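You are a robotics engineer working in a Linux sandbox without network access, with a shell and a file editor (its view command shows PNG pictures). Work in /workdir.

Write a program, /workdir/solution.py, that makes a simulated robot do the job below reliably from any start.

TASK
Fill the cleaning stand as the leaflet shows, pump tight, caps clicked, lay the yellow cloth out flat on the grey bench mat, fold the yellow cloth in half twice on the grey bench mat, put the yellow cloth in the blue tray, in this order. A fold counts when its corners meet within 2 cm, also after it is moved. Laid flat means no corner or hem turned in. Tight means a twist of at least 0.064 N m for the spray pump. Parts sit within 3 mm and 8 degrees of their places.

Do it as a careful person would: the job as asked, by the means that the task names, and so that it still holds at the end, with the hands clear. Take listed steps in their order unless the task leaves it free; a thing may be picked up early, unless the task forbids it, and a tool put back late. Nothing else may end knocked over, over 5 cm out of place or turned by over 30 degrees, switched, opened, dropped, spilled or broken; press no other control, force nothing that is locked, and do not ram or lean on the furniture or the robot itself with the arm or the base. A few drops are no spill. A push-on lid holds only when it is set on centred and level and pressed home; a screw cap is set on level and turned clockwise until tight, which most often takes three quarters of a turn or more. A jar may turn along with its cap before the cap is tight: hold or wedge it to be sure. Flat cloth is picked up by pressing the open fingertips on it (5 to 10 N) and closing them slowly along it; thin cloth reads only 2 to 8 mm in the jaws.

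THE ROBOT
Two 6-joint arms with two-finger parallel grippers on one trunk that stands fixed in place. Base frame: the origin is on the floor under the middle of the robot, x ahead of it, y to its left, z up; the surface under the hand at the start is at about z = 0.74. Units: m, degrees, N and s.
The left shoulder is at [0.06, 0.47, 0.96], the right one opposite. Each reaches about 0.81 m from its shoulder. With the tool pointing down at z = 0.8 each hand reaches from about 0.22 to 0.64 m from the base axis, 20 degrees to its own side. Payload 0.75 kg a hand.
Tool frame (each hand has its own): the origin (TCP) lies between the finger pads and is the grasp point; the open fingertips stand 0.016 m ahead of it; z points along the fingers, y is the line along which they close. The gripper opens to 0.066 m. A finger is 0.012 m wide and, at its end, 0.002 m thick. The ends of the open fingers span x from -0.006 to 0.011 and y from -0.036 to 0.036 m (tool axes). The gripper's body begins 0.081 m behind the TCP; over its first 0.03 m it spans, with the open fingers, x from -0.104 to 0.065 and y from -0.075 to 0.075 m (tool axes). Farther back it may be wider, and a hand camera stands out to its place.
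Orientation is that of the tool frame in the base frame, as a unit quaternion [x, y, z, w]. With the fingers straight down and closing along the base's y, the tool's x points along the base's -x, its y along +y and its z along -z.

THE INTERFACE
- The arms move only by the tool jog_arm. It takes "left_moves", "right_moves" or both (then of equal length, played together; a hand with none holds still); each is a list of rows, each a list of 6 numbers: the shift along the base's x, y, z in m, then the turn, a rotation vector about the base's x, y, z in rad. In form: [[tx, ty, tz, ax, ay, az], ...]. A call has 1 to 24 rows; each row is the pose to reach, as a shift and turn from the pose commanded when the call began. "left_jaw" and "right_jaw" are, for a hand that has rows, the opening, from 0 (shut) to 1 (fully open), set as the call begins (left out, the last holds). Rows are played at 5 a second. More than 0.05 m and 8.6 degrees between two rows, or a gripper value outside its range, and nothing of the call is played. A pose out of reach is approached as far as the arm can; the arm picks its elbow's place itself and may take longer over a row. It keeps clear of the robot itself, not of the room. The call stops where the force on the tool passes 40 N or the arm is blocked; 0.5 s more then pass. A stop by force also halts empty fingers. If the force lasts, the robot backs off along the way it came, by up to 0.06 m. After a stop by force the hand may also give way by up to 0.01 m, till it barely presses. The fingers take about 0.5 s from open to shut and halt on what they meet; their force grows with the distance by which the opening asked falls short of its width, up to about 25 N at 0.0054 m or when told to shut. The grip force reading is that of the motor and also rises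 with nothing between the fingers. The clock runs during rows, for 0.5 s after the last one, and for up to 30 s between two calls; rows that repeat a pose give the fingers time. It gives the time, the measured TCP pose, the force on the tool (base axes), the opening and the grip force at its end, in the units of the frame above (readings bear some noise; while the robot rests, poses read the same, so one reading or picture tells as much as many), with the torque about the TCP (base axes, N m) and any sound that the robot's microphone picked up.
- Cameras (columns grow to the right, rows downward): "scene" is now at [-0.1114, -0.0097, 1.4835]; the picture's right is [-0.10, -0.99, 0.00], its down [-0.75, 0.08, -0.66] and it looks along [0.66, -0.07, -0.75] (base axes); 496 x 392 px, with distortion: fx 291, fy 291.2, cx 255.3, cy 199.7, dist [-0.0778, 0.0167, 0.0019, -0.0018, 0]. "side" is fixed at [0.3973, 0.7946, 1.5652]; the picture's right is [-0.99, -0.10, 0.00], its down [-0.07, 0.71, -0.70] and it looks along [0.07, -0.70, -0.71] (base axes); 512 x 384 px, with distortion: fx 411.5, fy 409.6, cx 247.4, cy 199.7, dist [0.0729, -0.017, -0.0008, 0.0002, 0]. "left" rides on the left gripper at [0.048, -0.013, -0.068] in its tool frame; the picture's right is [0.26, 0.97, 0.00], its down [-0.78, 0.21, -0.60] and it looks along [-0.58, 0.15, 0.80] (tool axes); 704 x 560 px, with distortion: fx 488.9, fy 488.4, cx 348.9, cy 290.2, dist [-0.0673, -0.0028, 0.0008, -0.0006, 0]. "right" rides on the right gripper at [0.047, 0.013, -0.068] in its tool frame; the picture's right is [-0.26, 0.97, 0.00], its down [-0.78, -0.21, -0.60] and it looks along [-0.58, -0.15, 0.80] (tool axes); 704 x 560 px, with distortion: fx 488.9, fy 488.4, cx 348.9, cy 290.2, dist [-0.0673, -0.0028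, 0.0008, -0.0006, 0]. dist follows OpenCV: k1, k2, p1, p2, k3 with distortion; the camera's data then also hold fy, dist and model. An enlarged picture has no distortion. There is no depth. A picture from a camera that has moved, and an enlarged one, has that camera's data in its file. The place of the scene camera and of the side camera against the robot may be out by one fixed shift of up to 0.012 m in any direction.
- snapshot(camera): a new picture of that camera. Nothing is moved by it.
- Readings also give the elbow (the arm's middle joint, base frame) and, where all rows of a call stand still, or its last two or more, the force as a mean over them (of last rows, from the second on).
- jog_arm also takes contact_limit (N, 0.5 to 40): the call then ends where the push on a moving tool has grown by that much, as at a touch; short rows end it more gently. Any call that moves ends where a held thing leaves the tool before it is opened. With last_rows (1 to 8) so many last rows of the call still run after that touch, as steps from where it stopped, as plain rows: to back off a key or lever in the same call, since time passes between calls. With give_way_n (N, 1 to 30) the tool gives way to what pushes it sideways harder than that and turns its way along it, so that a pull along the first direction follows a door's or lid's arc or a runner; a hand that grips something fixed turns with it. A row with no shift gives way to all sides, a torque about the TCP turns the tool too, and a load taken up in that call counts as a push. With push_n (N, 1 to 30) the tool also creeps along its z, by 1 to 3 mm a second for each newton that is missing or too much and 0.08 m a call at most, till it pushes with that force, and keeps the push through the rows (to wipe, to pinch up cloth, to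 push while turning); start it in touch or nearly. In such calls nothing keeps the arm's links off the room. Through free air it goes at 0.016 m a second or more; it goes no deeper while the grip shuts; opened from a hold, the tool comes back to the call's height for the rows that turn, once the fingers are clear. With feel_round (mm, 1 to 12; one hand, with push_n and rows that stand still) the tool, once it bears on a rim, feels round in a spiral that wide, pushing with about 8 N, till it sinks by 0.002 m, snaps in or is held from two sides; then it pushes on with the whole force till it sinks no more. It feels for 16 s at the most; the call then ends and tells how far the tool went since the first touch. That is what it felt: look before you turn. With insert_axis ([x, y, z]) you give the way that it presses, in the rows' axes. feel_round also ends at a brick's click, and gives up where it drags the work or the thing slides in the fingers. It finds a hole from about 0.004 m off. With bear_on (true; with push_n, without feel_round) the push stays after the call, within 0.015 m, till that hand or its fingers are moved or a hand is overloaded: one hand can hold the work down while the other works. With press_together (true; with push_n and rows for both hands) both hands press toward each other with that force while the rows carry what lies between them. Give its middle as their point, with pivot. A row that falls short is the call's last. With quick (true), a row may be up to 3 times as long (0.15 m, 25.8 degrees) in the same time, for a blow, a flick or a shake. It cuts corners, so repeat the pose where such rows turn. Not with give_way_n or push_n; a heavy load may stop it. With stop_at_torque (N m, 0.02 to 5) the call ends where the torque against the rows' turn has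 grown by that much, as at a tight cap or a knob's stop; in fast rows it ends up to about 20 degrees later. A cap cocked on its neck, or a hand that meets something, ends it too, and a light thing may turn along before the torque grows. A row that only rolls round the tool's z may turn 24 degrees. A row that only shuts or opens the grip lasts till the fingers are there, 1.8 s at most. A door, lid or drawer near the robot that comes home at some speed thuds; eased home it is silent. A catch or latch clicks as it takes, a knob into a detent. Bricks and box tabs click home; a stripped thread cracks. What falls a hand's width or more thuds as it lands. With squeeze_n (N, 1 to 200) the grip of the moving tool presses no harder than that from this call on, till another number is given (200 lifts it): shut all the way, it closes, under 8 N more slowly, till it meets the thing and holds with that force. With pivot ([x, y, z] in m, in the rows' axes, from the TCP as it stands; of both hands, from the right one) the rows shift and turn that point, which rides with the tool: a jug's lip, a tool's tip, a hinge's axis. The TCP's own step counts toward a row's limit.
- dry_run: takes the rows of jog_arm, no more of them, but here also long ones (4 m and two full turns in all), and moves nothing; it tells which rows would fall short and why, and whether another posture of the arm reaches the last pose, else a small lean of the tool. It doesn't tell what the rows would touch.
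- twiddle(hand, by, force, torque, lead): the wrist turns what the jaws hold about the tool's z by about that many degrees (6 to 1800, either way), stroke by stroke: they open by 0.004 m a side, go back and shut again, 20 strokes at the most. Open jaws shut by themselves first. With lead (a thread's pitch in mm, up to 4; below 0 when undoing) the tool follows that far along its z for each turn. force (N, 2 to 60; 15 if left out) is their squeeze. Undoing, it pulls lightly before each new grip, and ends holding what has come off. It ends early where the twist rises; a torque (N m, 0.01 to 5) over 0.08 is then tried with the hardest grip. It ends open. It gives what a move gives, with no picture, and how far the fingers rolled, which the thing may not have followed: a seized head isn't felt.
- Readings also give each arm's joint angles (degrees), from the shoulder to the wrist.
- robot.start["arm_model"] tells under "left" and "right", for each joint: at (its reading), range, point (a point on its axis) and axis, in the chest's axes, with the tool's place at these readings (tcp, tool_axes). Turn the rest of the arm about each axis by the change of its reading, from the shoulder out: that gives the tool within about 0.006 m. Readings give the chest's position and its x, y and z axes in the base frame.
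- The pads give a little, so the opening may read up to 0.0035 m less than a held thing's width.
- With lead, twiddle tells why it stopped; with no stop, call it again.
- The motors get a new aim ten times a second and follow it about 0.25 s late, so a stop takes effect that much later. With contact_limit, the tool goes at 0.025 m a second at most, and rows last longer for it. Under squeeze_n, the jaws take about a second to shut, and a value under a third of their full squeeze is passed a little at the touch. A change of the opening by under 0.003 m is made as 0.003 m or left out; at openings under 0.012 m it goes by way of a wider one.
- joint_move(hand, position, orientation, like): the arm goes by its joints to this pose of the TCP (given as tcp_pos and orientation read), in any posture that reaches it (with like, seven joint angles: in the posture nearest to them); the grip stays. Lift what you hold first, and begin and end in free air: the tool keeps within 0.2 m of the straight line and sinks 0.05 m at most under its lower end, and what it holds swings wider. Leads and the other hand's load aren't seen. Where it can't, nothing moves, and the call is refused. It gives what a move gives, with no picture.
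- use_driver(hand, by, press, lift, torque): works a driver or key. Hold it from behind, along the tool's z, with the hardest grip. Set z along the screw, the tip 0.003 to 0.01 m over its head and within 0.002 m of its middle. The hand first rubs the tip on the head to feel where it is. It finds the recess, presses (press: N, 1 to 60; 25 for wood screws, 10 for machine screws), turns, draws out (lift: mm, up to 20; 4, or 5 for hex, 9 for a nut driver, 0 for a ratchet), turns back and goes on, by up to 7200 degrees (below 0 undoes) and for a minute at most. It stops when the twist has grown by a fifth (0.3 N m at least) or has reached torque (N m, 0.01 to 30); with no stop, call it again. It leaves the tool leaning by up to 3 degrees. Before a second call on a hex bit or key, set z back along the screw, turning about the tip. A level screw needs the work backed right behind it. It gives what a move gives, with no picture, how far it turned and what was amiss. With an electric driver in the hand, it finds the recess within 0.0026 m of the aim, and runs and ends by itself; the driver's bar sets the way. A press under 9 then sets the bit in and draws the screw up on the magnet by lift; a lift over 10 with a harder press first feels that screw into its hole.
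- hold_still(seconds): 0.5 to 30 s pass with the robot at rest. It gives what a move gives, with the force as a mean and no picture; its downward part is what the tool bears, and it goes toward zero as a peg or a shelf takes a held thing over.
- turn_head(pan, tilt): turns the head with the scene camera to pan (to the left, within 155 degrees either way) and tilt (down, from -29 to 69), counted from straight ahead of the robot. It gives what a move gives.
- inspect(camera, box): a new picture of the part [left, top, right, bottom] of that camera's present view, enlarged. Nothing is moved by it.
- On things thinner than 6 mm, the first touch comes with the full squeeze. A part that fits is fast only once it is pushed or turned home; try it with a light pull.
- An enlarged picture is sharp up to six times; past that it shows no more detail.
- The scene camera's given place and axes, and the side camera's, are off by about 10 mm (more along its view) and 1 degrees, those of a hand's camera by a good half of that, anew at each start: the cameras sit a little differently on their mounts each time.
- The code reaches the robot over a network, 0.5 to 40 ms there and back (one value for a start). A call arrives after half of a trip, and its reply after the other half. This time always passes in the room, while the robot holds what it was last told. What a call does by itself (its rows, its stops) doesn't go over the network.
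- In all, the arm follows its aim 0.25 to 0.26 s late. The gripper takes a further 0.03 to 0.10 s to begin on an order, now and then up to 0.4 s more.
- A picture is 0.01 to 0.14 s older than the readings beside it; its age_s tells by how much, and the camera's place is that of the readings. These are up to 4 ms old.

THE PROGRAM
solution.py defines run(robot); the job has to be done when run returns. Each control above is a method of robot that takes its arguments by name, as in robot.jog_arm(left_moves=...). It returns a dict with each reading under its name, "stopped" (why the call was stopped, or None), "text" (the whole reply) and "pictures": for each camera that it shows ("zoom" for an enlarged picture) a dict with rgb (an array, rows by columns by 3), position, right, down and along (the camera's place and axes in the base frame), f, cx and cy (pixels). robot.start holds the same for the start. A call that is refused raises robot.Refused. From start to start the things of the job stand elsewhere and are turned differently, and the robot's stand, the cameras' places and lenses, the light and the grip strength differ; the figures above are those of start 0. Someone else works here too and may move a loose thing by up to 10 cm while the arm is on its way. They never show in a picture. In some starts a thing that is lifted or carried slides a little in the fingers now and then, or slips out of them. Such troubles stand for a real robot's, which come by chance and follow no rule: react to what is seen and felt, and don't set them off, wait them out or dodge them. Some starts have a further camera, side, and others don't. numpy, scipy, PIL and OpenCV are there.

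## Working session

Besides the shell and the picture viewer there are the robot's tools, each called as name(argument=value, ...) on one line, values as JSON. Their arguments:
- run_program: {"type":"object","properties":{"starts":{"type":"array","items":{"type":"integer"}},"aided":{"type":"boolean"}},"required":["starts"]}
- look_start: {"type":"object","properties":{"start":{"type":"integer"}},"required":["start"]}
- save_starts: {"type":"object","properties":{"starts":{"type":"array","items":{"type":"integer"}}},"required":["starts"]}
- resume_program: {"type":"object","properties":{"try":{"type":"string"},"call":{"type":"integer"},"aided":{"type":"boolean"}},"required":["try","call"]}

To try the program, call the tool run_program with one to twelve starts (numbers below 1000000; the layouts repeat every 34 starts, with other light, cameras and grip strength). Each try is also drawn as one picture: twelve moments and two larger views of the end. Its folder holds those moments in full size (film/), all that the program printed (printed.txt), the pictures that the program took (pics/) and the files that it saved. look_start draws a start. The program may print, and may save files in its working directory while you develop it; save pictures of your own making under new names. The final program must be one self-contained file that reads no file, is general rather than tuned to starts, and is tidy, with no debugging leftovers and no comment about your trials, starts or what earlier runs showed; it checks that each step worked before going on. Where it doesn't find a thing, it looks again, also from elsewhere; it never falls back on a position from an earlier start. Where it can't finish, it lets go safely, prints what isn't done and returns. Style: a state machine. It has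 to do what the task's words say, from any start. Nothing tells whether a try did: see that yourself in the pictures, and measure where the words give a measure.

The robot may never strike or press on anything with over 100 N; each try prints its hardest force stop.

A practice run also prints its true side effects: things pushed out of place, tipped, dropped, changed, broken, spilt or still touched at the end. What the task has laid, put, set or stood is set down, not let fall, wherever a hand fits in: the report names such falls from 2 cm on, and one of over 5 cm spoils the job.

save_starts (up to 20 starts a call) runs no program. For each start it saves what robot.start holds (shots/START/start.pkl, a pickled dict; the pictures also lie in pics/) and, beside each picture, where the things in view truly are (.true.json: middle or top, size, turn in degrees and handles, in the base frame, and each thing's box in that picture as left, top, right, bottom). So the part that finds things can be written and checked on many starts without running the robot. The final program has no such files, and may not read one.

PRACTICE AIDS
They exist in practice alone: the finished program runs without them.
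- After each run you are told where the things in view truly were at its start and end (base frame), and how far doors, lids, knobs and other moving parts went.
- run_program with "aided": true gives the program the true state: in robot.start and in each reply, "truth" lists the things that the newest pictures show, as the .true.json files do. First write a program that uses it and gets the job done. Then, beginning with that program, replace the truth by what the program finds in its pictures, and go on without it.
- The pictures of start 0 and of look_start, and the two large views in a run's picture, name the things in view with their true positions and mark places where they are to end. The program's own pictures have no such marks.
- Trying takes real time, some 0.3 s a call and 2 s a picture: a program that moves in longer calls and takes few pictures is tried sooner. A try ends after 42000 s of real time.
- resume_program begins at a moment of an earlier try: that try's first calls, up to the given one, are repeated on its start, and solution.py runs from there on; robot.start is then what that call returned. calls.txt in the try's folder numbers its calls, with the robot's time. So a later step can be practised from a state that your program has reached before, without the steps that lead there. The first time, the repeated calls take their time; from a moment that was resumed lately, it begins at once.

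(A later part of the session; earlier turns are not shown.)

```bash
cd /workdir; cat parts/p85_cloth.py
```

```text
# ---------------------------------------------------------------- handling the cloth

TIP = Pose(FINGERTIP, np.eye(3))
PEEK = Pose([0.05, 0, -0.09], np.eye(3))
LEANS = [np.eye(3)] + [turn(heading(way * DEG) * angle * DEG) for angle in range(4, 61, 4) for way in range(0, 360, 24)]
SIDE = {"left": 1, "right": -1}
INSET, HELD_HEM, HANGING = 0.015, 0.025, 0.32
AHEAD, LEFT = np.eye(3)[:2]


class Pinch:
    """A place at which to take the cloth: the spot between the fingertips and the way into the cloth from there."""

    def __init__(self, spot, inward, layers=1, opening=0.04):
        self.spot, self.inward, self.layers, self.opening = at_height(spot, TABLE), inward, layers, opening
        self.cost, self.tool = np.inf, None

    def tool_at(self, yaw, tilt):
        """The tool with its open fingertips on the table, the outer one lower by the cloth's thickness."""
        R = tool_down(yaw, tilt)
        closing = R[:, 1] * np.sign(R[:, 1] @ self.inward)
        R = turn(np.cross(closing, UP) * (self.layers * LAYER - 0.001) / self.opening) @ R
        return Pose(at_height(self.spot - R @ FINGERTIP, TABLE + fingertip_drop(R, self.opening)), R)


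def arms_gap(poses, width):
    if len(poses) < 2:
        return np.inf
    left, right = (arm_skin(hand, poses[hand], width) for hand in HANDS)
    return cKDTree(left).query(right)[0].min()


class Folder(Mover):
    """Spreads, folds and puts away the cloth."""

    def __init__(self, bench):
        super().__init__(bench)
        self.holding = []
        self.open_side = LEFT
        self.chance = np.random.default_rng(0)

    def look(self, layers=1):
        """The cloth's whole outline, with the hands out of the way."""
        self.park()
        rough = Outline(self.cell.view("scene"))
        view = self.cell.view("scene", rough.points, 0.04)
        self.bench.mark_cloth([view])
        return Outline(view, layers)

    def work_place(self):
        """The middle of the near hem, for a cloth that lies clear of the things and near to both hands."""
        bench = self.bench
        square = np.array([[x, y, 0.01] for x in np.linspace(0, CLOTH_SIDE, 16) for y in np.linspace(-1, 1, 16) * CLOTH_SIDE / 2])
        nearest, tray = max(bench.mat_point(0.008, 0)[0], PLATFORM_EDGE[0] + 0.085), bench.things["tray"].pose.p
        places = [np.array([nearest + x, tray[1] + y, TABLE]) for x in (0, 0.01) for y in np.arange(0.24, 0.42, 0.005)]
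        return max(places, key=lambda place: min(bench.room(square + place, ["cloth"]).min(), 0.04)
                   - 0.05 * abs(place[1]) + 0.02 * place[0])

    def plan_pinch(self, hand, pinch, most_skew, end=None):
        """Give the pinch the best tool pose there is; end is a place and a turn that the wrist has to get to."""
        ways = [(abs(tilt) + 0.5 * abs(skew), bearing(pinch.inward) + (skew + flip) * DEG, tilt * DEG)
                for skew in range(-most_skew, most_skew + 1, 15) for flip in (-90, 90) for tilt in range(-24, 37, 4)]
        for cost, yaw, tilt in sorted(ways):
            tool = pinch.tool_at(yaw, tilt)
            if cost < pinch.cost and all(within_reach(hand, pose, 20 * DEG) for pose in (tool, tool * PEEK)):
                cost += posture_cost(hand, tool)
                if end:
                    last = Pose(end[0], rot_z(end[1]) @ tool.R)
                    first_roll, last_roll = inverse(hand, tool)[5], inverse(hand, last)[5]
                    cost += abs(last_roll) / DEG / 10 + 1000 * (abs(last_roll) > 150 * DEG or abs(last_roll - first_roll) > np.pi)
                if cost < min(pinch.cost, 500):
                    room = self.bench.arm_room(hand, tool, pinch.opening, ["cloth"])
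                    cost += 15 * (room < 0.005)
                    if room > 0.001 and cost < pinch.cost:
                        pinch.cost, pinch.tool = cost, tool
        return pinch

    def held_at(self, hand, tip, R):
        """The tool with its fingertips there that leans least from R, within reach and clear of the things."""
        for lean in LEANS:
            pose = Pose(tip, lean @ R) * TIP.inverse()
            if within_reach(hand, pose, 22 * DEG) and self.bench.arm_room(hand, pose, 0.025, ["cloth"]) > 0.003:
                return pose
        raise Trouble(f"the {hand} hand cannot hold the cloth where it has to")

    def posed(self, pinches, tips, turning=0.0):
        """Tool poses that have the pinched spots at these places, turned by that much."""
        poses = {hand: self.held_at(hand, tips[hand], rot_z(turning) @ pinch.tool.R) for hand, pinch in pinches.items()}
        if arms_gap(poses, 0.01) < 0.025:
            raise Trouble("the hands would come too near each other")
        return poses

    def sweep(self, waypoints, step=0.03):
        """Lead the fingertips straight from one set of tool poses to the next, and check that they keep the cloth."""
        arms = self.cell.arms
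        paths = {hand: [arms[hand].pose] for hand in waypoints[0]}
        for poses in waypoints:
            legs = {hand: (path[-1] * TIP, poses[hand] * TIP) for hand, path in paths.items()}
            count = max(len(eased(start.offset_to(end), step)) for start, end in legs.values())
            for hand, (start, end) in legs.items():
                paths[hand] += [start.toward(end, (k + 1) / count) * TIP.inverse() for k in range(count)]
        self.cell.follow({hand: path[1:] for hand, path in paths.items()})
        note("  swept", [(hand, (arms[hand].pose.p - path[-1].p) * 1e3, arms[hand].width) for hand, path in paths.items()])
        if any(arms[hand].width < 0.0008 for hand in self.holding):
            raise Trouble("the cloth has slipped out of the fingers")

    def peek(self, pinches):
        """Go above the pinches with open fingers; returns the outline that each hand's camera sees."""
        self.park(set(HANDS) - set(pinches))
        self.travel({hand: pinch.tool * PEEK for hand, pinch in pinches.items()}, JAW_SPAN)
        return {hand: Outline(self.cell.view(hand), pinch.layers) for hand, pinch in pinches.items()}

    def take(self, pinches):
        """Press the open fingertips on the cloth, close them along it and lift it a little."""
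        cell, arms = self.cell, self.cell.arms
        above = [{hand: pinch.tool.shifted(UP * z) for hand, pinch in pinches.items()} for z in (0.07, 0.02, 0.001, 0.035)]
        cell.move_both(above[0], 0.03, {hand: pinch.opening for hand, pinch in pinches.items()}, squeeze_n=200)
        self.sweep(above[1:2], 0.02)
        self.sweep(above[2:3], 0.008)
        pressing = list(pinches)
        for _ in range(4):
            before = {hand: arms[hand].pose.p[2] for hand in pressing}
            cell.play({hand: [arms[hand].aim + arms[hand].pushing(-UP * 4)] for hand in pressing})
            note("  press", [(hand, (arms[hand].pose.p - pinches[hand].tool.p) * 1e3, arms[hand].force) for hand in pressing])
            pressing = [hand for hand in pressing if arms[hand].force[2] < 12 and
                        (before[hand] - arms[hand].pose.p[2] > 0.0015 or arms[hand].pose.p[2] > pinches[hand].tool.p[2] + 0.002)]
            if not pressing:
                break
        self.holding = list(pinches)
        for share in (0.65, 0.3, 0):
            cell.grip({hand: pinch.opening * share for hand, pinch in pinches.items()}, 1 if share else 2)
        note("  pinched", [(hand, (arms[hand].pose.p - pinches[hand].tool.p) * 1e3, arms[hand].width) for hand in pinches])
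        self.sweep(above[3:], 0.015)
        probe("taken")

    def let_go(self, outward=np.zeros(3)):
        """Open the fingers, stroke the held hem that way, and lift them off."""
        arms, hands = self.cell.arms, self.holding
        self.holding = []
        self.cell.grip(dict.fromkeys(hands, 0.03), 2)
        tips = {hand: arms[hand].pose * TIP for hand in hands}
        self.sweep([{hand: self.held_at(hand, tip.p + shift, tip.R) for hand, tip in tips.items()}
                    for shift in (outward + UP * 0.008, outward + UP * 0.07)], 0.02)

    def put_down(self):
        """Lower whatever is held of the cloth to the table, wherever that is, and let go of it."""
        arms = self.cell.arms
        hands, self.holding = [hand for hand in self.holding if arms[hand].width > 0.0008], []
        if hands:
            tips = {hand: arms[hand].pose * TIP for hand in hands}
            self.sweep([{hand: self.held_at(hand, at_height(tip.p, TABLE + 0.03), tip.R) for hand, tip in tips.items()}])
            self.holding = hands
            self.let_go()

    # ------------------------------------------------------------ spreading

    def open_up(self, outline, boldness):
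        """Do the likeliest thing to get the cloth flat; with more boldness, unlikelier things get their turn."""
        place, corners = self.work_place(), outline.corners

        def worth(*pair):
            value = np.prod([0.15 + 0.85 * corner.quality for corner in pair])
            if len(pair) == 2:
                run = min(outline.run_between(*pair), outline.run_between(*pair[::-1]))
                value *= 0.1 + np.exp(-((run - CLOTH_SIDE) / 0.07) ** 2)
            else:
                pull = at_height(place + LEFT * 0.13 - pair[0].place, 0)
                value *= 0.2 * ramp(length(pull), 0.03, 0.1) * (1 - 0.5 * unit(pull) @ pair[0].inward) / 1.5
            return value * np.exp(boldness * self.chance.normal())

        choices = [(corner,) for corner in corners] + [
            pair for pair in itertools.permutations(corners, 2) if 0.12 < length(pair[0].place - pair[1].place) < 0.33]
        for value, choice in sorted(((worth(*choice), choice) for choice in choices), key=lambda pair: -pair[0]):
            try:
                pinches, waypoints = (self.plan_hang if len(choice) == 2 else self.plan_drag)(place, *choice)
            except Trouble:
                continue
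            note("  ACTION", value, [(c.place[:2], c.quality) for c in choice], {h: p.cost for h, p in pinches.items()}, "place", place)
            for (hand, near), corner in zip(self.peek(pinches).items(), choice):
                tip = corner.place + corner.inward * 0.006
                seen = near.height_on_ray(outline.view.pose.p, tip)
                if seen is None:
                    raise Trouble("the cloth is not where it was")
                note("  raised", hand, (seen - tip) * 1e3)
                pinches[hand].tool = pinches[hand].tool.shifted(at_height(seen - tip, 0))
            self.take(pinches)
            self.sweep(waypoints)
            if len(choice) == 2:
                self.lay_out(pinches, place, turning_to_square(*choice))
            self.let_go(-AHEAD * 0.01)
            return
        raise Trouble("no corner of the cloth is within reach")

    def plan_drag(self, place, corner):
        """One hand draws a corner to the near left of the work place."""
        goal = place + [0.03, 0.12, 0.012]
        turning = np.clip(wrap(bearing(corner.place - goal) - bearing(corner.inward)), -70 * DEG, 70 * DEG)
        spot = corner.place + corner.inward * 0.022
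        options = {hand: self.plan_pinch(hand, Pinch(spot, corner.inward, opening=0.045), 90, (goal, turning)) for hand in HANDS}
        hand = min(HANDS, key=lambda hand: options[hand].cost)
        if not options[hand].tool:
            raise Trouble("the corner is out of reach")
        pinches, rise = {hand: options[hand]}, 0.03 + 0.12 * ramp(unit(goal - spot) @ corner.inward, 0, 0.7)
        return pinches, [self.posed(pinches, {hand: spot + (goal - spot) * share + UP * z}, turning * share)
                         for share, z in ((0.2, rise), (0.6, rise), (1, 0))]

    def plan_hang(self, place, *pair):
        """Both hands lift a corner each, and bring them side by side over the work place."""
        turning, along = turning_to_square(*pair), unit(pair[0].place - pair[1].place)
        if abs(turning) > 125 * DEG:
            raise Trouble("the arms would cross")
        pinches = {}
        for hand, corner in zip(HANDS, pair):
            square = np.cross(corner.edges[np.argmax(corner.edges @ along * -SIDE[hand])], UP)
            pinch = Pinch(corner.place + corner.inward * 0.022, square * np.sign(square @ corner.inward), opening=0.045)
            pinches[hand] = self.plan_pinch(hand, pinch, 90, (place + LEFT * SIDE[hand] * 0.135, turning))
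        if not all(pinch.tool for pinch in pinches.values()) or arms_gap({hand: pinches[hand].tool for hand in HANDS}, JAW_SPAN) < 0.03:
            raise Trouble("the corners are out of reach")
        start, gap = (pinches["left"].spot + pinches["right"].spot) / 2, length(pinches["left"].spot - pinches["right"].spot)
        waypoints = []
        for share, z in ((0, 0.12), (0.3, 0.2), (0.65, 0.27), (1, HANGING)):
            middle, half = start + (place + AHEAD * 0.17 - start) * share + UP * z, (gap + max(0.19 - gap, 0) * share) / 2
            tips = {hand: middle + rot_z(turning * share) @ along * SIDE[hand] * half for hand in HANDS}
            waypoints.append(self.posed(pinches, tips, turning * share))
        self.level_with(pinches, place, 0.135, turning, 0.02, 0.012)
        return pinches, waypoints

    def level_with(self, pinches, place, half, turning, ahead, z):
        """Tool poses for a hem that hangs square to the work place."""
        return self.posed(pinches, {hand: place + [ahead, SIDE[hand] * half, z] for hand in HANDS}, turning)

    def lay_out(self, pinches, place, turning):
        """Pull the held hem taut, and lay the hanging cloth down from its far hem toward the robot."""
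        arms = self.cell.arms

        def half_gap():
            return length(np.subtract(*((arms[hand].pose * TIP).p for hand in HANDS))) / 2

        for half in np.arange(half_gap() + 0.007, 0.142, 0.007):
            self.sweep([self.level_with(pinches, place, half, turning, 0.17, HANGING)])
            note("  stretch", half * 2e3, half_gap() * 2e3, [arms[hand].force for hand in HANDS])
            if half - half_gap() > 0.004:
                break
        half = half_gap() - 0.001
        probe("hang")
        hem = np.outer(np.linspace(-1, 1, 16) * CLOTH_SIDE / 2, LEFT) + place + UP * 0.01
        for ahead in np.arange(0.37, 0.2, -0.01):
            if self.bench.room(hem + AHEAD * ahead, ["cloth", "tray"]).min() > 0.008:
                try:
                    waypoints = [self.level_with(pinches, place, half, turning, *spot) for spot in (
                        (ahead, HANGING), (ahead - 0.02, 0.265), (ahead / 2 + 0.04, 0.165), (0.1, 0.06), (0.02, 0.012))]
                except Trouble:
                    continue
                note("  lay from", ahead)
                self.sweep(waypoints[:1])
                self.cell.grip(dict.fromkeys(HANDS, 0), 3)
                self.sweep(waypoints[1:], 0.022)
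                probe("laid")
                return
        raise Trouble("there is no room to lay the cloth out")

    # ------------------------------------------------------------ folding

    def plan_fold(self, quad, shares, layers):
        """Pinches, one for each hand, at shares of the way along the quad's first side."""
        inward = unit(quad[2] + quad[3] - quad[0] - quad[1])
        pinches = {}
        for hand, share in shares.items():
            spot = quad[0] + (quad[1] - quad[0]) * share + inward * INSET
            pinch = pinches[hand] = self.plan_pinch(hand, Pinch(spot, inward, layers), 45)
            try:
                if pinch.tool:
                    pinch.cost += angle_between(self.held_at(hand, spot + inward * 0.17 + UP * 0.012, pinch.tool.R).R[:, 2],
                                                pinch.tool.R[:, 2]) / DEG
            except Trouble:
                pinch.cost = np.inf
        return pinches

    def fold(self, quad, shares, layers):
        """Take the quad's first side, lift it so that the opposite side slides nearer, and lay it on that."""
        pinches = self.plan_fold(quad, shares, layers)
        if max(pinch.cost for pinch in pinches.values()) == np.inf:
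            raise Trouble("the hem is out of reach")
        note("  FOLD", {h: (p.cost, p.spot) for h, p in pinches.items()})
        inward = unit(quad[2] + quad[3] - quad[0] - quad[1])
        self.check_hem(pinches)
        self.take(pinches)
        self.sweep([self.posed(pinches, {hand: pinch.spot + inward * 0.03 + UP * 0.19 for hand, pinch in pinches.items()})], 0.02)
        ends = self.find_far_side(quad[[3, 2]], inward, layers)
        turning = wrap(bearing(ends[1] - ends[0]) - bearing(quad[1] - quad[0]))
        way = rot_z(turning) @ inward
        spans = {hand: ends.mean(0) + rot_z(turning) @ (quad[1] - quad[0]) * (share - 0.5) for hand, share in shares.items()}
        self.sweep([self.posed(pinches, {hand: at_height(span - way * back, TABLE + z) for hand, span in spans.items()}, turning)
                    for back, z in ((0.16, 0.11), (0.085, 0.08), (HELD_HEM, 0.006 + 2 * layers * LAYER))], 0.015)
        probe("folded")
        self.let_go(way * VARIANT["brush"])
        self.open_side = way

    def check_hem(self, pinches):
        """Look from above whether the hem runs between the fingertips as planned, and follow it if it is a little off."""
        for hand, near in self.peek(pinches).items():
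            pinch = pinches[hand]
            line = pinch.spot + np.outer(np.arange(-0.04, 0.02, 0.001), pinch.inward) + UP * pinch.layers * LAYER
            on_cloth = near.view.pick(near.mask, near.view.project(line))
            off = (line[on_cloth.argmax()] - pinch.spot) @ pinch.inward + INSET
            note("  hem", hand, off * 1e3, near.view.shows(near.view.project(line)).mean())
            if abs(off) > 0.018:
                raise Trouble("the cloth is not where it was")

    def find_far_side(self, ends, inward, layers):
        """Where the ends of the side that lies on the table have slid to."""
        outlines = []
        for camera in self.holding + ["scene"]:
            view = self.cell.view(camera, *((ends - inward * 0.1, 0.1) if camera == "scene" else ()))
            outlines.append(Outline(view, layers))
        guesses, along = ends - inward * 0.115, unit(ends[1] - ends[0])
        found = [corner_near(outlines, guess, unit(along * side - inward), 0.06) for guess, side in zip(guesses, (1, -1))]
        note("  far side", guesses.ravel() * 1e3, [f if f is None else f * 1e3 for f in found], [[(c.place[:2] * 1e3, round(c.quality, 1)) for c in o.corners] for o in outlines])
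        shifts = [place - guess for place, guess in zip(found, guesses) if place is not None]
        return np.array(found) if len(shifts) == 2 else guesses + sum(shifts)

    def fold_first(self, outline):
        """Both hands bring the near hem to the far hem."""
        quad = outline.quad()
        share = INSET / sides_of(quad)[0]
        self.fold(quad, {"left": share, "right": 1 - share}, 1)

    def fold_second(self, outline):
        """One hand brings one end of the folded strip to the other."""
        options = [(np.roll(outline.quad(), -first, 0), {hand: 0.5}) for first in (1, 3) for hand in HANDS]
        self.fold(*min(options, key=lambda option: sum(pinch.cost for pinch in self.plan_fold(*option, 2).values())), 2)

    def stow(self, outline):
        """Lift the folded cloth by its open side and lay it down in the tray."""
        quad, tray = outline.quad(), self.bench.things["tray"].pose
        middles = (quad + np.roll(quad, -1, 0)) / 2
        edge = middles[(middles @ self.open_side).argmax()]
        inward = unit(quad.mean(0) - edge)
        way = max((tray.R @ heading(k * np.pi / 2) for k in range(4)), key=lambda way: -way @ inward)
        turning = wrap(bearing(-way) - bearing(inward))
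        pinches = {"right": self.plan_pinch("right", Pinch(edge + inward * 0.02, inward, 4, 0.05), 30)}
        if not pinches["right"].tool:
            raise Trouble("the folded cloth is out of reach")
        waypoints = [self.posed(pinches, {"right": pinches["right"].spot + inward * 0.09 + UP * 0.18})]
        waypoints += [self.posed(pinches, {"right": tray.p + way * along + UP * z}, turning)
                      for along, z in ((-0.09, 0.18), (-0.08, 0.115), (0.005, 0.055), (0.045, 0.022))]
        self.check_hem(pinches)
        self.take(pinches)
        self.sweep(waypoints[:1], 0.02)
        probe("stack up")
        self.sweep(waypoints[1:], 0.02)
        probe("stack down")
        self.let_go()
        self.open_side = way


VARIANT = {"brush": 0.0}


def turning_to_square(left, right):
    """How far two corners have to be turned to lie side by side."""
    return wrap(np.pi / 2 - bearing(left.place - right.place))
```

```bash
cd /workdir; cat dev/e7.py dev/e_probe.py dev/harness.py dev/dv.py; cat parts/p65_bench.py
```

```text
exec(open('/workdir/dev/e_common.py').read())
exec(open('/workdir/dev/e_probe.py').read())
VARIANT['brush']=[0,0.015][S%2]
def exp(robot):
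    global JOB
    JOB=Job(robot)
    if S in OVERDO:
        old=JOB.tighten
        def tighten():
            nxt=old()
            if 'spray pump' in JOB.fastened:
                global TIGHT_TWIST,TURN_BETWEEN_LOOKS
                note('OVERDO'); TIGHT_TWIST=0.9; TURN_BETWEEN_LOOKS=0; JOB.fitter.tighten(13); note('down',JOB.fitter.screwed_down()); probe('mounted','spray pump')
            return nxt
        JOB.tighten=tighten
    JOB.run()
OVERDO=(71,38)
def cloth_truth(tag):
    t=TAP.truth.get('yellow cloth')
    if not t: return
    C=np.array(t['own_corners']); D=length(C[:,None]-C[None])
    note('  TRUE',tag,'open',t['lies_open'],'top',t['top_z'],(C*1e3).ravel().round().astype(int),'d01 12 23 30 02 13',(D[[0,1,2,3,0,1],[1,2,3,0,2,3]]*1e3).round().astype(int))
def probe(tag,name=None):
    c,b=JOB.cell,JOB.bench
    if tag=='survey':
        v=c.calibration.values; pickle.dump(v,open('cal.pkl','wb')); save(b)
        note('  found',[(n[-6:],((t.point(t.shape.height/2)-TAP.truth[n]['centre'])*1e3).round(1).tolist()) for n,t in b.things.items() if n in TAP.truth and n in PARTS],'missing',set(PARTS)-set(b.things))
    elif tag=='twist':
        T=TAP.last['left_wrist_torque']; a=c.arms['left']; lag=(a.aim-a.q)[5]/DEG
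        c.view('scene',b.things['spray bottle'].point(0.06),0.07); p,bo=TAP.truth.get('spray pump'),TAP.truth.get('spray bottle')
        if p and bo: note('  TRUE twist Tz',T[2],'lag %.2f'%lag,'pump',p['yaw'],'bottle',bo['yaw'],'rel',(p['yaw']-bo['yaw']+180)%360-180,'z',p['centre'][2],bo['centre'][2],'tilt',p['tilt'],bo['tilt'])
    elif tag=='mounted':
        save(b)
        if TAP.truth: note('  TRUE',name,tru(name),tru(MOUNTS[name][0]))
    elif tag=='judge':
        save(b); cloth_truth(tag)
    elif TAP.truth:
        tips=[a.pose.p for h,a in c.arms.items() if h in JOB.folder.holding]
        pts=np.array(tips+[np.array(p) for p in TAP.truth['yellow cloth']['own_corners']]+[at_height(p,TABLE) for p in tips])
        c.view('scene',pts,0.05); cloth_truth(tag)
"""Dev wrapper: logs calls and notes; used as solution.py's helper."""
import pickle,time,re,os,sys,traceback
import numpy as np
np.set_printoptions(precision=2,suppress=True,linewidth=220)
class Tap:
    def __init__(s,robot):
        s.r=robot; s.Refused=robot.Refused; s.start=robot.start; s.n=0; s.t=0; s.f=open('log.pkl','wb'); s.txt=open('notes.txt','w'); s.truth={}; s.t0=time.time(); s.npic=0; s.tag=''
        s.keep('start',{},robot.start)
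    def keep(s,name,k,r):
        for t in r.get('truth',[]): s.truth[t['name']]=t
        s.t=r.get('t',s.t); s.last=r
        e={a:b for a,b in r.items() if a!='pictures'}; e['pics']={c:{a:b for a,b in p.items() if a!='rgb'} for c,p in r['pictures'].items()}; e['n']=s.n; e['args']=k
        if name!='start':
            import cv2
            for c,p in r['pictures'].items():
                os.makedirs('img',exist_ok=True); cv2.imwrite('img/%04d.png'%s.n,p['rgb'][...,::-1],[cv2.IMWRITE_PNG_COMPRESSION,1])
        pickle.dump((name,e),s.f); s.f.flush()
        extra=[l for l in r.get('text','').split('\n') if not re.match(r"(t:|left[_ ]|right[_ ]|chest |head pan|taken|[\d.]+ times|truth)",l) and l.strip()]
        if name!='start' and (extra or r.get('stopped')): s.note('  <',name,r.get('stopped') or '','|',' / '.join(extra)[:300])
    def __getattr__(s,name):
        def f(**k):
            try: r=getattr(s.r,name)(**k)
            except s.Refused as e: s.note('  < REFUSED',name,e); raise
            s.n+=1; s.keep(name,k,r); return r
        return f
    def note(s,*w): print('[%d %.0fs]'%(s.n,s.t),*w,file=s.txt,flush=True)
    def end(s): s.note('END wall %.0f cpu %.0f'%(time.time()-s.t0,time.process_time()))
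def read_log(run):
    f=open(run+'/log.pkl','rb'); L=[]
    while True:
        try: L.append(pickle.load(f))
        except Exception: return L
"""offline helpers: views from a run's log"""
import build,pickle,cv2,numpy as np
from harness import read_log
from mont import mont
sol=build.load(); globals().update({k:v for k,v in sol.__dict__.items() if not k.startswith('__')})
class Run:
    def __init__(s,name,cal=None):
        s.dir='/workdir/runs/'+name; s.L=read_log(s.dir); s.cal=Calibration(); s.cal.values=pickle.load(open(cal or s.dir+'/cal.pkl','rb'))
        s.q=[]; q={}; s.T=[]; T={}; s.w=[]; w={}
        for n,e in s.L:
            for h in HANDS:
                if h+'_tcp_pos' in e: q[h]=read_joints(h,e); w[h]=e[h+'_grip_width']
            for t in e.get('truth',[]): T[t['name']]=t
            s.q.append(dict(q)); s.T.append(dict(T)); s.w.append(dict(w))
    def tool(s,n,h): return forward(h,s.q[n][h]+s.cal.offsets(h))
    def view(s,n):
        e=s.L[n][1]; cam=e['args']['camera']; p=dict(list(e['pics'].values())[0]); p['rgb']=np.ascontiguousarray(cv2.imread(s.dir+'/img/%04d.png'%n)[...,::-1])
        bs=given_pose(p) if cam=='scene' else s.q[n][cam]; return View(p,cam,bs,s.cal.camera_pose(cam,bs))
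    def shots(s): return [n for n,(name,e) in enumerate(s.L) if name in('snapshot','inspect')]
def draw(im,v,pts,col=(0,0,255),closed=False,k=1):
    cv2.polylines(im,[np.rint(((v.project(np.asarray(pts))+0.5)*k-0.5)*16).astype(np.int32)],closed,col,1,cv2.LINE_AA,4)
def bgr(v,k=1,g=1):
    im=np.ascontiguousarray((255*(v.rgb[...,::-1]/255)**g).astype(np.uint8)); return im if k==1 else cv2.resize(im,None,fx=k,fy=k,interpolation=cv2.INTER_CUBIC)
def masked(R,n):
    v=R.view(n); P=[]
    for h in HANDS:
        p=arm_pieces(h,R.q[n][h]+R.cal.offsets(h),R.w[n][h]); P+=p[:6] if h==v.camera else p
    hide_pieces(v,P); return v
def dots(im,v,th,col=(0,0,255),k=1,others=()):
    for p in (v.project(th.edges(v,others)[0])+0.5)*k-0.5: cv2.circle(im,tuple(np.rint(p*16).astype(int)),10,col,-1,cv2.LINE_AA,4)

def shape_of(n): return PARTS[n].shape if n in PARTS else FIXTURES[n][0] if n in FIXTURES else POST if n=='post' else LEAFLET
def restored(f):
    b=Bench(None); d=pickle.load(open(f,'rb')); b.things={n:Thing(shape_of(n),Pose(*v)) for n,v in d['things'].items()}; b.mounted=d['mounted']; b.mat=d['mat']; b.heap=d['heap']; return b
# ---------------------------------------------------------------- the bench

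PARKED = {"left": Pose([0.22, 0.56, 1.05], tool_down(0)), "right": Pose([0.24, -0.52, 1.05], tool_down(0))}
# Viewpoints round the stand: x from the stand, y, z and the hand's yaw in degrees.
VIEWPOINTS = {"left": [(-0.20, 0.46, 0.97, -50), (-0.30, 0.34, 1.03, -80), (-0.26, 0.17, 0.96, -5),
                       (-0.08, 0.10, 0.96, 60), (-0.07, 0.34, 0.99, -55)],
              "right": [(-0.07, -0.12, 0.96, 40), (-0.08, -0.12, 1.08, 120), (-0.07, -0.30, 0.96, 120),
                        (-0.23, -0.30, 1.02, 30), (-0.29, -0.14, 0.98, 70)]}
PLATFORM_EDGE = np.array([0.178, 0.862])  # x and z of the upper front edge of the robot's body
IN_REACH = np.min([length((CELLS - SHOULDER[hand])[..., :2]) for hand in HANDS], 0) < 0.76


class Bench:
    """Where the things on the bench are, and how much room there is between them."""

    def __init__(self, cell):
        self.cell = cell
        self.things = {}
        self.mounted = set()
        self.mat = np.ones(CELLS.shape[:2], bool)
        self.heap = np.zeros(CELLS.shape[:2])

    def survey(self):
        """Look round the stand with all cameras, calibrate them, and find everything."""
        cell = self.cell
        cell.call("turn_head", pan=3, tilt=50)
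        wide = cell.view("scene")
        guesses = likely_poses(FIXTURES["stand"][1], [wide], find_mat([wide]), 1)
        if not guesses:
            raise Trouble("the stand is not in sight")
        stand = guesses[0][1].p + UP * 0.03
        views = [cell.view("scene", stand + [-0.1, 0, 0], 0.27), cell.view("scene", stand + [0.1, -0.04, 0.08], 0.22)]
        views += self.look_round(stand)
        support = cell.calibration.solve(views)
        if any(sum(count >= 12 for view, count in zip(views, support) if view.camera == camera) < least
               for camera, least in (("scene", 1), ("left", 3), ("right", 3))):
            raise Trouble("the cameras do not see enough of the same features")
        wide.pose = cell.calibration.camera_pose("scene", wide.basis)
        for view in views + [wide]:
            cell.hide_arms(view)
        self.mat = find_mat([wide])
        self.things = {"leaflet": find_leaflet(cell.calibration.landmarks, at_height(stand, TABLE), self.mat, wide)}
        views += self.overview()
        for name in list(FIXTURES) + list(PARTS):
            if not self.locate(name, views) and name in ("stand", "tray"):
                raise Trouble(f"the {name} is not in sight")

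    def look_round(self, target):
        """Pictures of a place from both hands' cameras, taken from all sides."""
        cell, views = self.cell, []
        for spots in zip(*VIEWPOINTS.values()):
            cell.move_both({hand: looking_at(hand, [min(target[0], 0.62) + x, y, z], yaw * DEG, target + [0.02, 0, 0.02])
                            for hand, (x, y, z, yaw) in zip(VIEWPOINTS, spots)}, 0.045, dict.fromkeys(HANDS, JAW_SPAN))
            views += [cell.view(hand) for hand in HANDS]
        cell.move_both(PARKED, 0.045)
        return views

    def mat_point(self, ahead, right):
        """The point of the mat that far from its near left corner."""
        cells = CELLS[self.mat]
        return np.array([cells[:, 0].min() + ahead, cells[:, 1].max() - right, TABLE])

    def overview(self):
        """Enlarged pictures of the whole mat; they also tell where the cloth lies."""
        views = [self.cell.view("scene", self.mat_point(0.21, right), 0.2) for right in (0.17, 0.46, 0.72)]
        self.mark_cloth(views)
        return views

    def mark_cloth(self, views):
        cloth = ndimage.binary_opening(votes(views, CELLS, 8, 0, "yellow") > 0.4)
        self.heap = np.minimum(0.006 * cloth + ndimage.distance_transform_edt(cloth) * CELL, 0.055)

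    def open_cells(self, but):
        """The cells on and beside the mat on which no other thing is known to stand."""
        allowed = ndimage.binary_dilation(self.mat, iterations=4) & IN_REACH
        for name, thing in self.things.items():
            if name == "leaflet":
                local = thing.pose.local(CELLS)
                allowed &= (local[..., 2] > 0) | (np.abs(local[..., 1]) > LEAFLET.size[1] / 2)
            elif name != but and {name, but} - {"block", "post", "dust brush"}:
                allowed &= ~ndimage.binary_fill_holes(thing.distance(CELLS + UP * 0.011) < 0.004)
        return allowed

    def others(self, *but):
        return [thing for name, thing in self.things.items() if name not in but]

    def locate(self, name, views):
        """Search the views for a thing, in each way that it may rest; returns whether it was found."""
        shape, *rests = FIXTURES[name] if name in FIXTURES else (PARTS[name].shape, *PARTS[name].rests)
        allowed, matches = self.open_cells(name), []
        for rest in rests:
            colour, edges, thing = search(shape, rest, views, allowed, self.others(name, "post"))
            if colour > 0.2 and edges > 0.33 or name == "tray" and colour > 0.4:
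                matches.append((edges * colour ** 0.3, thing))
                if edges > 0.6:
                    break
        if not matches:
            self.things.pop(name, None)
            return False
        thing = self.things[name] = max(matches, key=lambda match: match[0])[1]
        if name == "dust brush" and "block" in self.things and "post" not in self.things:
            block = self.things["block"].pose.p
            self.things["post"] = Thing(POST, Pose(at_height(2 * block - thing.pose.p, TABLE), np.eye(3)))
        return True

    def forget(self, name):
        self.things.pop(name, None)
        self.mounted.discard(name)

    def refresh(self, more_views=()):
        """Check that the loose parts are where they were, and search for those that are not."""
        views = self.overview() + list(more_views)
        for name in [name for name in PARTS if name in self.things and name not in self.mounted]:
            thing, others = Thing(PARTS[name].shape, self.things[name].pose), self.others(name)
            share = colour_share(name, thing, views, others)
            if share is not None and share < 0.3 and fit_edges(thing, views, table_freedom(thing, 2 * MM), others) < 0.45:
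                del self.things[name]
        for name in PARTS:
            if name not in self.things:
                self.locate(name, views)

    def room(self, points, ignore=()):
        """How far each of the points keeps from the things and the robot's body."""
        heap = cell_values(self.heap, points) * ("cloth" not in ignore)
        room = np.where(heap > 0, np.maximum(points[:, 2] - TABLE - heap, 0.004), 1.0)
        room = np.minimum(room, length(np.maximum(points[:, ::2] - PLATFORM_EDGE, 0)))
        for name, thing in self.things.items():
            if name not in ignore:
                room = np.minimum(room, thing.distance(points))
        return room

    def arm_room(self, hand, pose, width, ignore=()):
        """How far the arm keeps from everything; the fingers may come nearer than the rest, and reach the table."""
        points = arm_skin(hand, pose, width)
        fingers, rest = points[:len(FINGER_SKIN)], points[len(FINGER_SKIN):]
        rest = rest[(rest[:, 2] < TABLE + 0.18) | (self.things["leaflet"].distance(rest) < 0.05)]
        room = min(self.room(fingers, ignore).min(), 3 * (fingers[:, 2].min() - TABLE) + 0.008)
        return min(room, self.room(rest, ignore).min() - 0.006, rest[:, 2].min() - TABLE - 0.01) if len(rest) else room
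```

```bash
cd /workdir; for s in 16; do echo == $s; cut -c1-220 runs/013_start$s/notes.txt | grep -v "swept\|press\|stretch" | head -120; done
```

```text
== 16
[0 0s] STATE survey None
[25 24s]   found [('blower', [5.4, -0.7, 3.0]), (' brush', [3.8, -0.4, 2.0]), ('en cap', [4.0, -0.0, 2.6]), ('ue cap', [4.3, -0.7, 2.5]), ('bottle', [3.6, -0.4, 2.8]), ('y pump', [4.4, -0.4, 3.5]), ('b tube', [4.1, -0.5,
[25 24s] STATE choose None
[25 24s] STATE fetch spray bottle
[27 38s]   hover spray bottle 0.869198312236287 [-0.34  0.62  0.43]
[28 40s]   at [0.8  0.58 0.83]
[29 42s]   width 32.599999999999994 33.6
[30 43s] STATE mount spray bottle
[33 45s]   sight 0.7771739130434783 0.9389140271493213 [ 0.17 -0.38  0.12] [-0.18  0.2  -0.15]
[33 45s]   in hand 0.8631178707224335 [-0.74  0.04  0.17] 0.2273586978565638
[34 47s]   caught [-1.01  0.1  -1.91]
[35 48s]   in [-0.49 -0.07  1.37]
[39 52s]   mounted spray bottle 0.8897849462365591 [-0.4   0.05  1.59] 0.3170821434221956
[39 52s]   TRUE spray bottle ([0.599, 0.257, 0.786], 0, -26.0, [0.745, 0.827]) None
[39 52s] STATE choose spray bottle
[39 52s] STATE fetch spray pump
[42 58s]   hover spray pump 0.6170212765957447 [2.48 3.77 0.62]
[43 60s]   at [-1.9   0.99  1.22]
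[44 62s]   width 21.1 22.4
[45 63s] STATE mount spray pump
[49 70s]   base 0.8142857142857143
[49 70s]   sight 0.5714285714285714 0.8274111675126904 [-0.22 -0.15  0.01] [0.23 0.1  0.19]
[49 70s]   in hand 0.8761904761904762 [3.2  0.02 7.85] 5.689986154043745
[50 72s]   caught [-0.38 -0.13 -2.75]
[51 75s]   in [ 0.31 -0.3  -0.19]
[55 78s]   mounted spray pump 0.8774834437086093 [ 0.24 -0.64 -0.03] 0.3667779052395306
[55 78s]   TRUE spray pump ([0.6, 0.257, 0.809], 0, 97.0, [0.765, 0.853]) ([0.6, 0.257, 0.786], 0, -26.0, [0.745, 0.827])
[55 78s] STATE choose spray pump
[55 78s] STATE tighten spray pump
[57 81s]   hover spray pump 0.8838709677419355 [ 0.51  0.74 -0.45]
[58 82s]   at [1.29 0.93 1.73]
[59 84s]   width 21.1 22.4
[60 85s]   braced 0 [-3.46 -4.68 -4.46] [10.3  1.1  7.2] 0.0211
[61 89s]   < jog_arm stopped in row 17 (left hand): the torque grew by the amount asked; the commanded pose is now the measured one | stopped in row 17 (left hand): the torque grew by the amount asked; the commanded pose
[61 89s]   twisted 16 1 [-3.79 -4.25 -4.9 ] [-6.1  3.  -1.3] 0.0211
[62 89s]   TRUE twist Tz 0.01 lag 0.00 pump -23.0 bottle -31.0 rel 8.0 z 0.809 0.787 tilt 5 5
[63 90s]   braced 16 [-3.68 -4.5  -5.03] [ 0.1  5.6 -4.2] 0.0211
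[64 91s]   twisted 19 0 [-3.05 -4.15 -4.8 ] [-10.5   9.2  -5.2] 0.0211
[65 91s]   TRUE twist Tz 0.03 lag 0.44 pump -50.0 bottle -33.0 rel -17.0 z 0.809 0.787 tilt 5 5
[69 99s]   at [ -2.91   2.58 -13.94]
[69 99s] Trouble in tighten: the fingers did not get round the spray pump.
[69 99s] STATE recover spray pump
[75 104s] STATE choose spray pump
[75 104s] STATE tighten spray pump
[77 108s]   hover spray pump 0.8766233766233766 [ 0.07  0.78 -0.95]
[78 110s]   at [ 0.7  -0.55  2.69]
[79 111s]   width 21.1 22.4
[80 112s]   braced 0 [-3.15 -5.92 -3.32] [25.4 -3.  10.5] 0.0211
[81 118s]   < jog_arm stopped in row 17 (left hand): the torque grew by the amount asked; the commanded pose is now the measured one | stopped in row 17 (left hand): the torque grew by the amount asked; the commanded pos
[81 118s]   twisted 16 1 [-2.26 -5.27 -3.65] [-9.6  5.6 -2.8] 0.0211
[82 118s]   TRUE twist Tz -0.01 lag 0.00 pump -178.0 bottle -29.0 rel -149.0 z 0.808 0.787 tilt 5 5
[83 120s]   braced 16 [-2.83 -8.93  1.38] [-27.5  16.9  -8.1] 0.0215
[84 121s]   twisted 20 0 [-2.84 -9.35  1.23] [-3.3  7.4 -2. ] 0.0211
[85 121s]   TRUE twist Tz 0.01 lag 0.04 pump 151.0 bottle -30.0 rel -179.0 z 0.812 0.792 tilt 7 7
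[89 129s]   at [-0.54  1.01 -9.3 ]
[89 129s] Trouble in tighten: the fingers did not get round the spray pump.
[89 129s] STATE recover spray pump
[95 134s] STATE choose spray pump
[95 134s] STATE tighten spray pump
[97 138s]   hover spray pump 0.8774193548387097 [ 0.    0.2  -1.01]
[98 140s]   at [1.38 0.99 2.03]
[99 141s]   width 21.5 22.4
[100 142s]   braced 0 [-4.17 -6.6  -3.32] [-14.2  13.8   2. ] 0.0215
[101 145s]   < jog_arm stopped in row 9 (left hand): the torque grew by the amount asked; the commanded pose is now the measured one | stopped in row 9 (left hand): the torque grew by the amount asked; the commanded pose
[101 145s]   twisted 7 1 [-6.66 -5.32 -3.08] [ 3.8 -0.3 -0.9] 0.0204
[102 145s]   TRUE twist Tz -0.02 lag 0.00 pump 123.0 bottle -28.0 rel 151.0 z 0.807 0.787 tilt 5 5
[103 146s]   braced 7 [-6.47 -6.04 -3.13] [24.4 -0.6  5.1] 0.02
[104 148s]   < jog_arm stopped in row 3 (left hand): the force on the tool passed its limit at 40 N (the readings are from after the stop); the commanded pose is now the measured one | stops so far: 1, the hardest at 40 
[104 148s]   twisted 9 2 [-6.25 -3.14 -2.59] [-7.6  4.4 -2.5] 0.02
[105 148s]   TRUE twist Tz 0.02 lag 0.00 pump 111.0 bottle -29.0 rel 140.0 z 0.807 0.787 tilt 4 4
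[106 149s]   < jog_arm stopped in row 1 (left hand): the force on the tool passed its limit at 40 N (the readings are from after the stop); the commanded pose is now the measured one | stops so far: 2, the hardest at 40 
[106 149s] Trouble in tighten: the move was stopped: stopped in row 1 (left hand): the force on the tool passed its limit at 40 N (the readings are from after the stop); the commanded pose is now the measured one.
[106 149s] STATE recover spray pump
[107 152s]   < jog_arm  | stops so far: 2, the hardest at 40 N
[108 152s]   < joint_move  | stops so far: 2, the hardest at 40 N
[109 156s]   < jog_arm  | stops so far: 2, the hardest at 40 N
[112 156s] STATE choose spray pump
[112 156s] STATE tighten spray pump
[113 160s]   < jog_arm  | heard: thud, thud / stops so far: 2, the hardest at 40 N
[114 160s]   hover spray pump 0.07792207792207792 [-0.14 -0.05 -0.02]
[114 160s] Trouble in tighten: the spray pump is not where it was.
[114 160s] STATE recover spray pump
[115 162s]   < jog_arm  | stops so far: 2, the hardest at 40 N
[116 163s]   < joint_move  | stops so far: 2, the hardest at 40 N
[117 166s]   < jog_arm  | stops so far: 2, the hardest at 40 N
[120 166s] STATE choose spray pump
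[120 166s] STATE fetch spray pump
[121 180s]   < jog_arm  | stops so far: 2, the hardest at 40 N
[122 180s]   hover spray pump 0.059113300492610835 [ -8.46 -11.09   0.02]
[122 180s] Trouble in fetch: the spray pump is not where it was.
[122 180s] STATE recover spray pump
[123 183s]   < jog_arm  | stops so far: 2, the hardest at 40 N
[124 184s]   < joint_move  | stops so far: 2, the hardest at 40 N
[125 187s]   < jog_arm  | stops so far: 2, the hardest at 40 N
[128 187s] STATE choose spray pump
[128 187s] STATE fetch spray pump
[129 201s]   < jog_arm  | stops so far: 2, the hardest at 40 N
[130 201s]   hover spray pump 0.04950495049504951 [ -5.86 -17.79  -0.02]
[130 201s] Trouble in fetch: the spray pump is not where it was.
[130 201s] STATE recover spray pump
[131 203s]   < jog_arm  | stops so far: 2, the hardest at 40 N
[132 204s]   < joint_move  | stops so far: 2, the hardest at 40 N
[133 207s]   < jog_arm  | stops so far: 2, the hardest at 40 N
[136 207s] STATE choose spray pump
[136 207s] STATE fetch spray pump
[137 222s]   < jog_arm  | stops so far: 2, the hardest at 40 N
[138 222s]   hover spray pump 0.12318840579710146 [ -3.6  -25.08   0.04]
[138 222s] Trouble in fetch: the spray pump is not where it was.
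[138 222s] STATE recover spray pump
[139 224s]   < jog_arm  | stops so far: 2, the hardest at 40 N
[140 225s]   < joint_move  | stops so far: 2, the hardest at 40 N
[141 228s]   < jog_arm  | stops so far: 2, the hardest at 40 N
[144 228s] STATE choose spray pump
[144 228s] STATE fetch spray pump
[145 243s]   < jog_arm  | stops so far: 2, the hardest at 40 N
[146 243s]   hover spray pump 0.075 [ -2.26 -25.1   -0.02]
[146 243s] Trouble in fetch: the spray pump is not where it was.
[146 243s] STATE recover spray pump
[147 246s]   < jog_arm  | stops so far: 2, the hardest at 40 N
[148 246s]   < joint_move  | stops so far: 2, the hardest at 40 N
```

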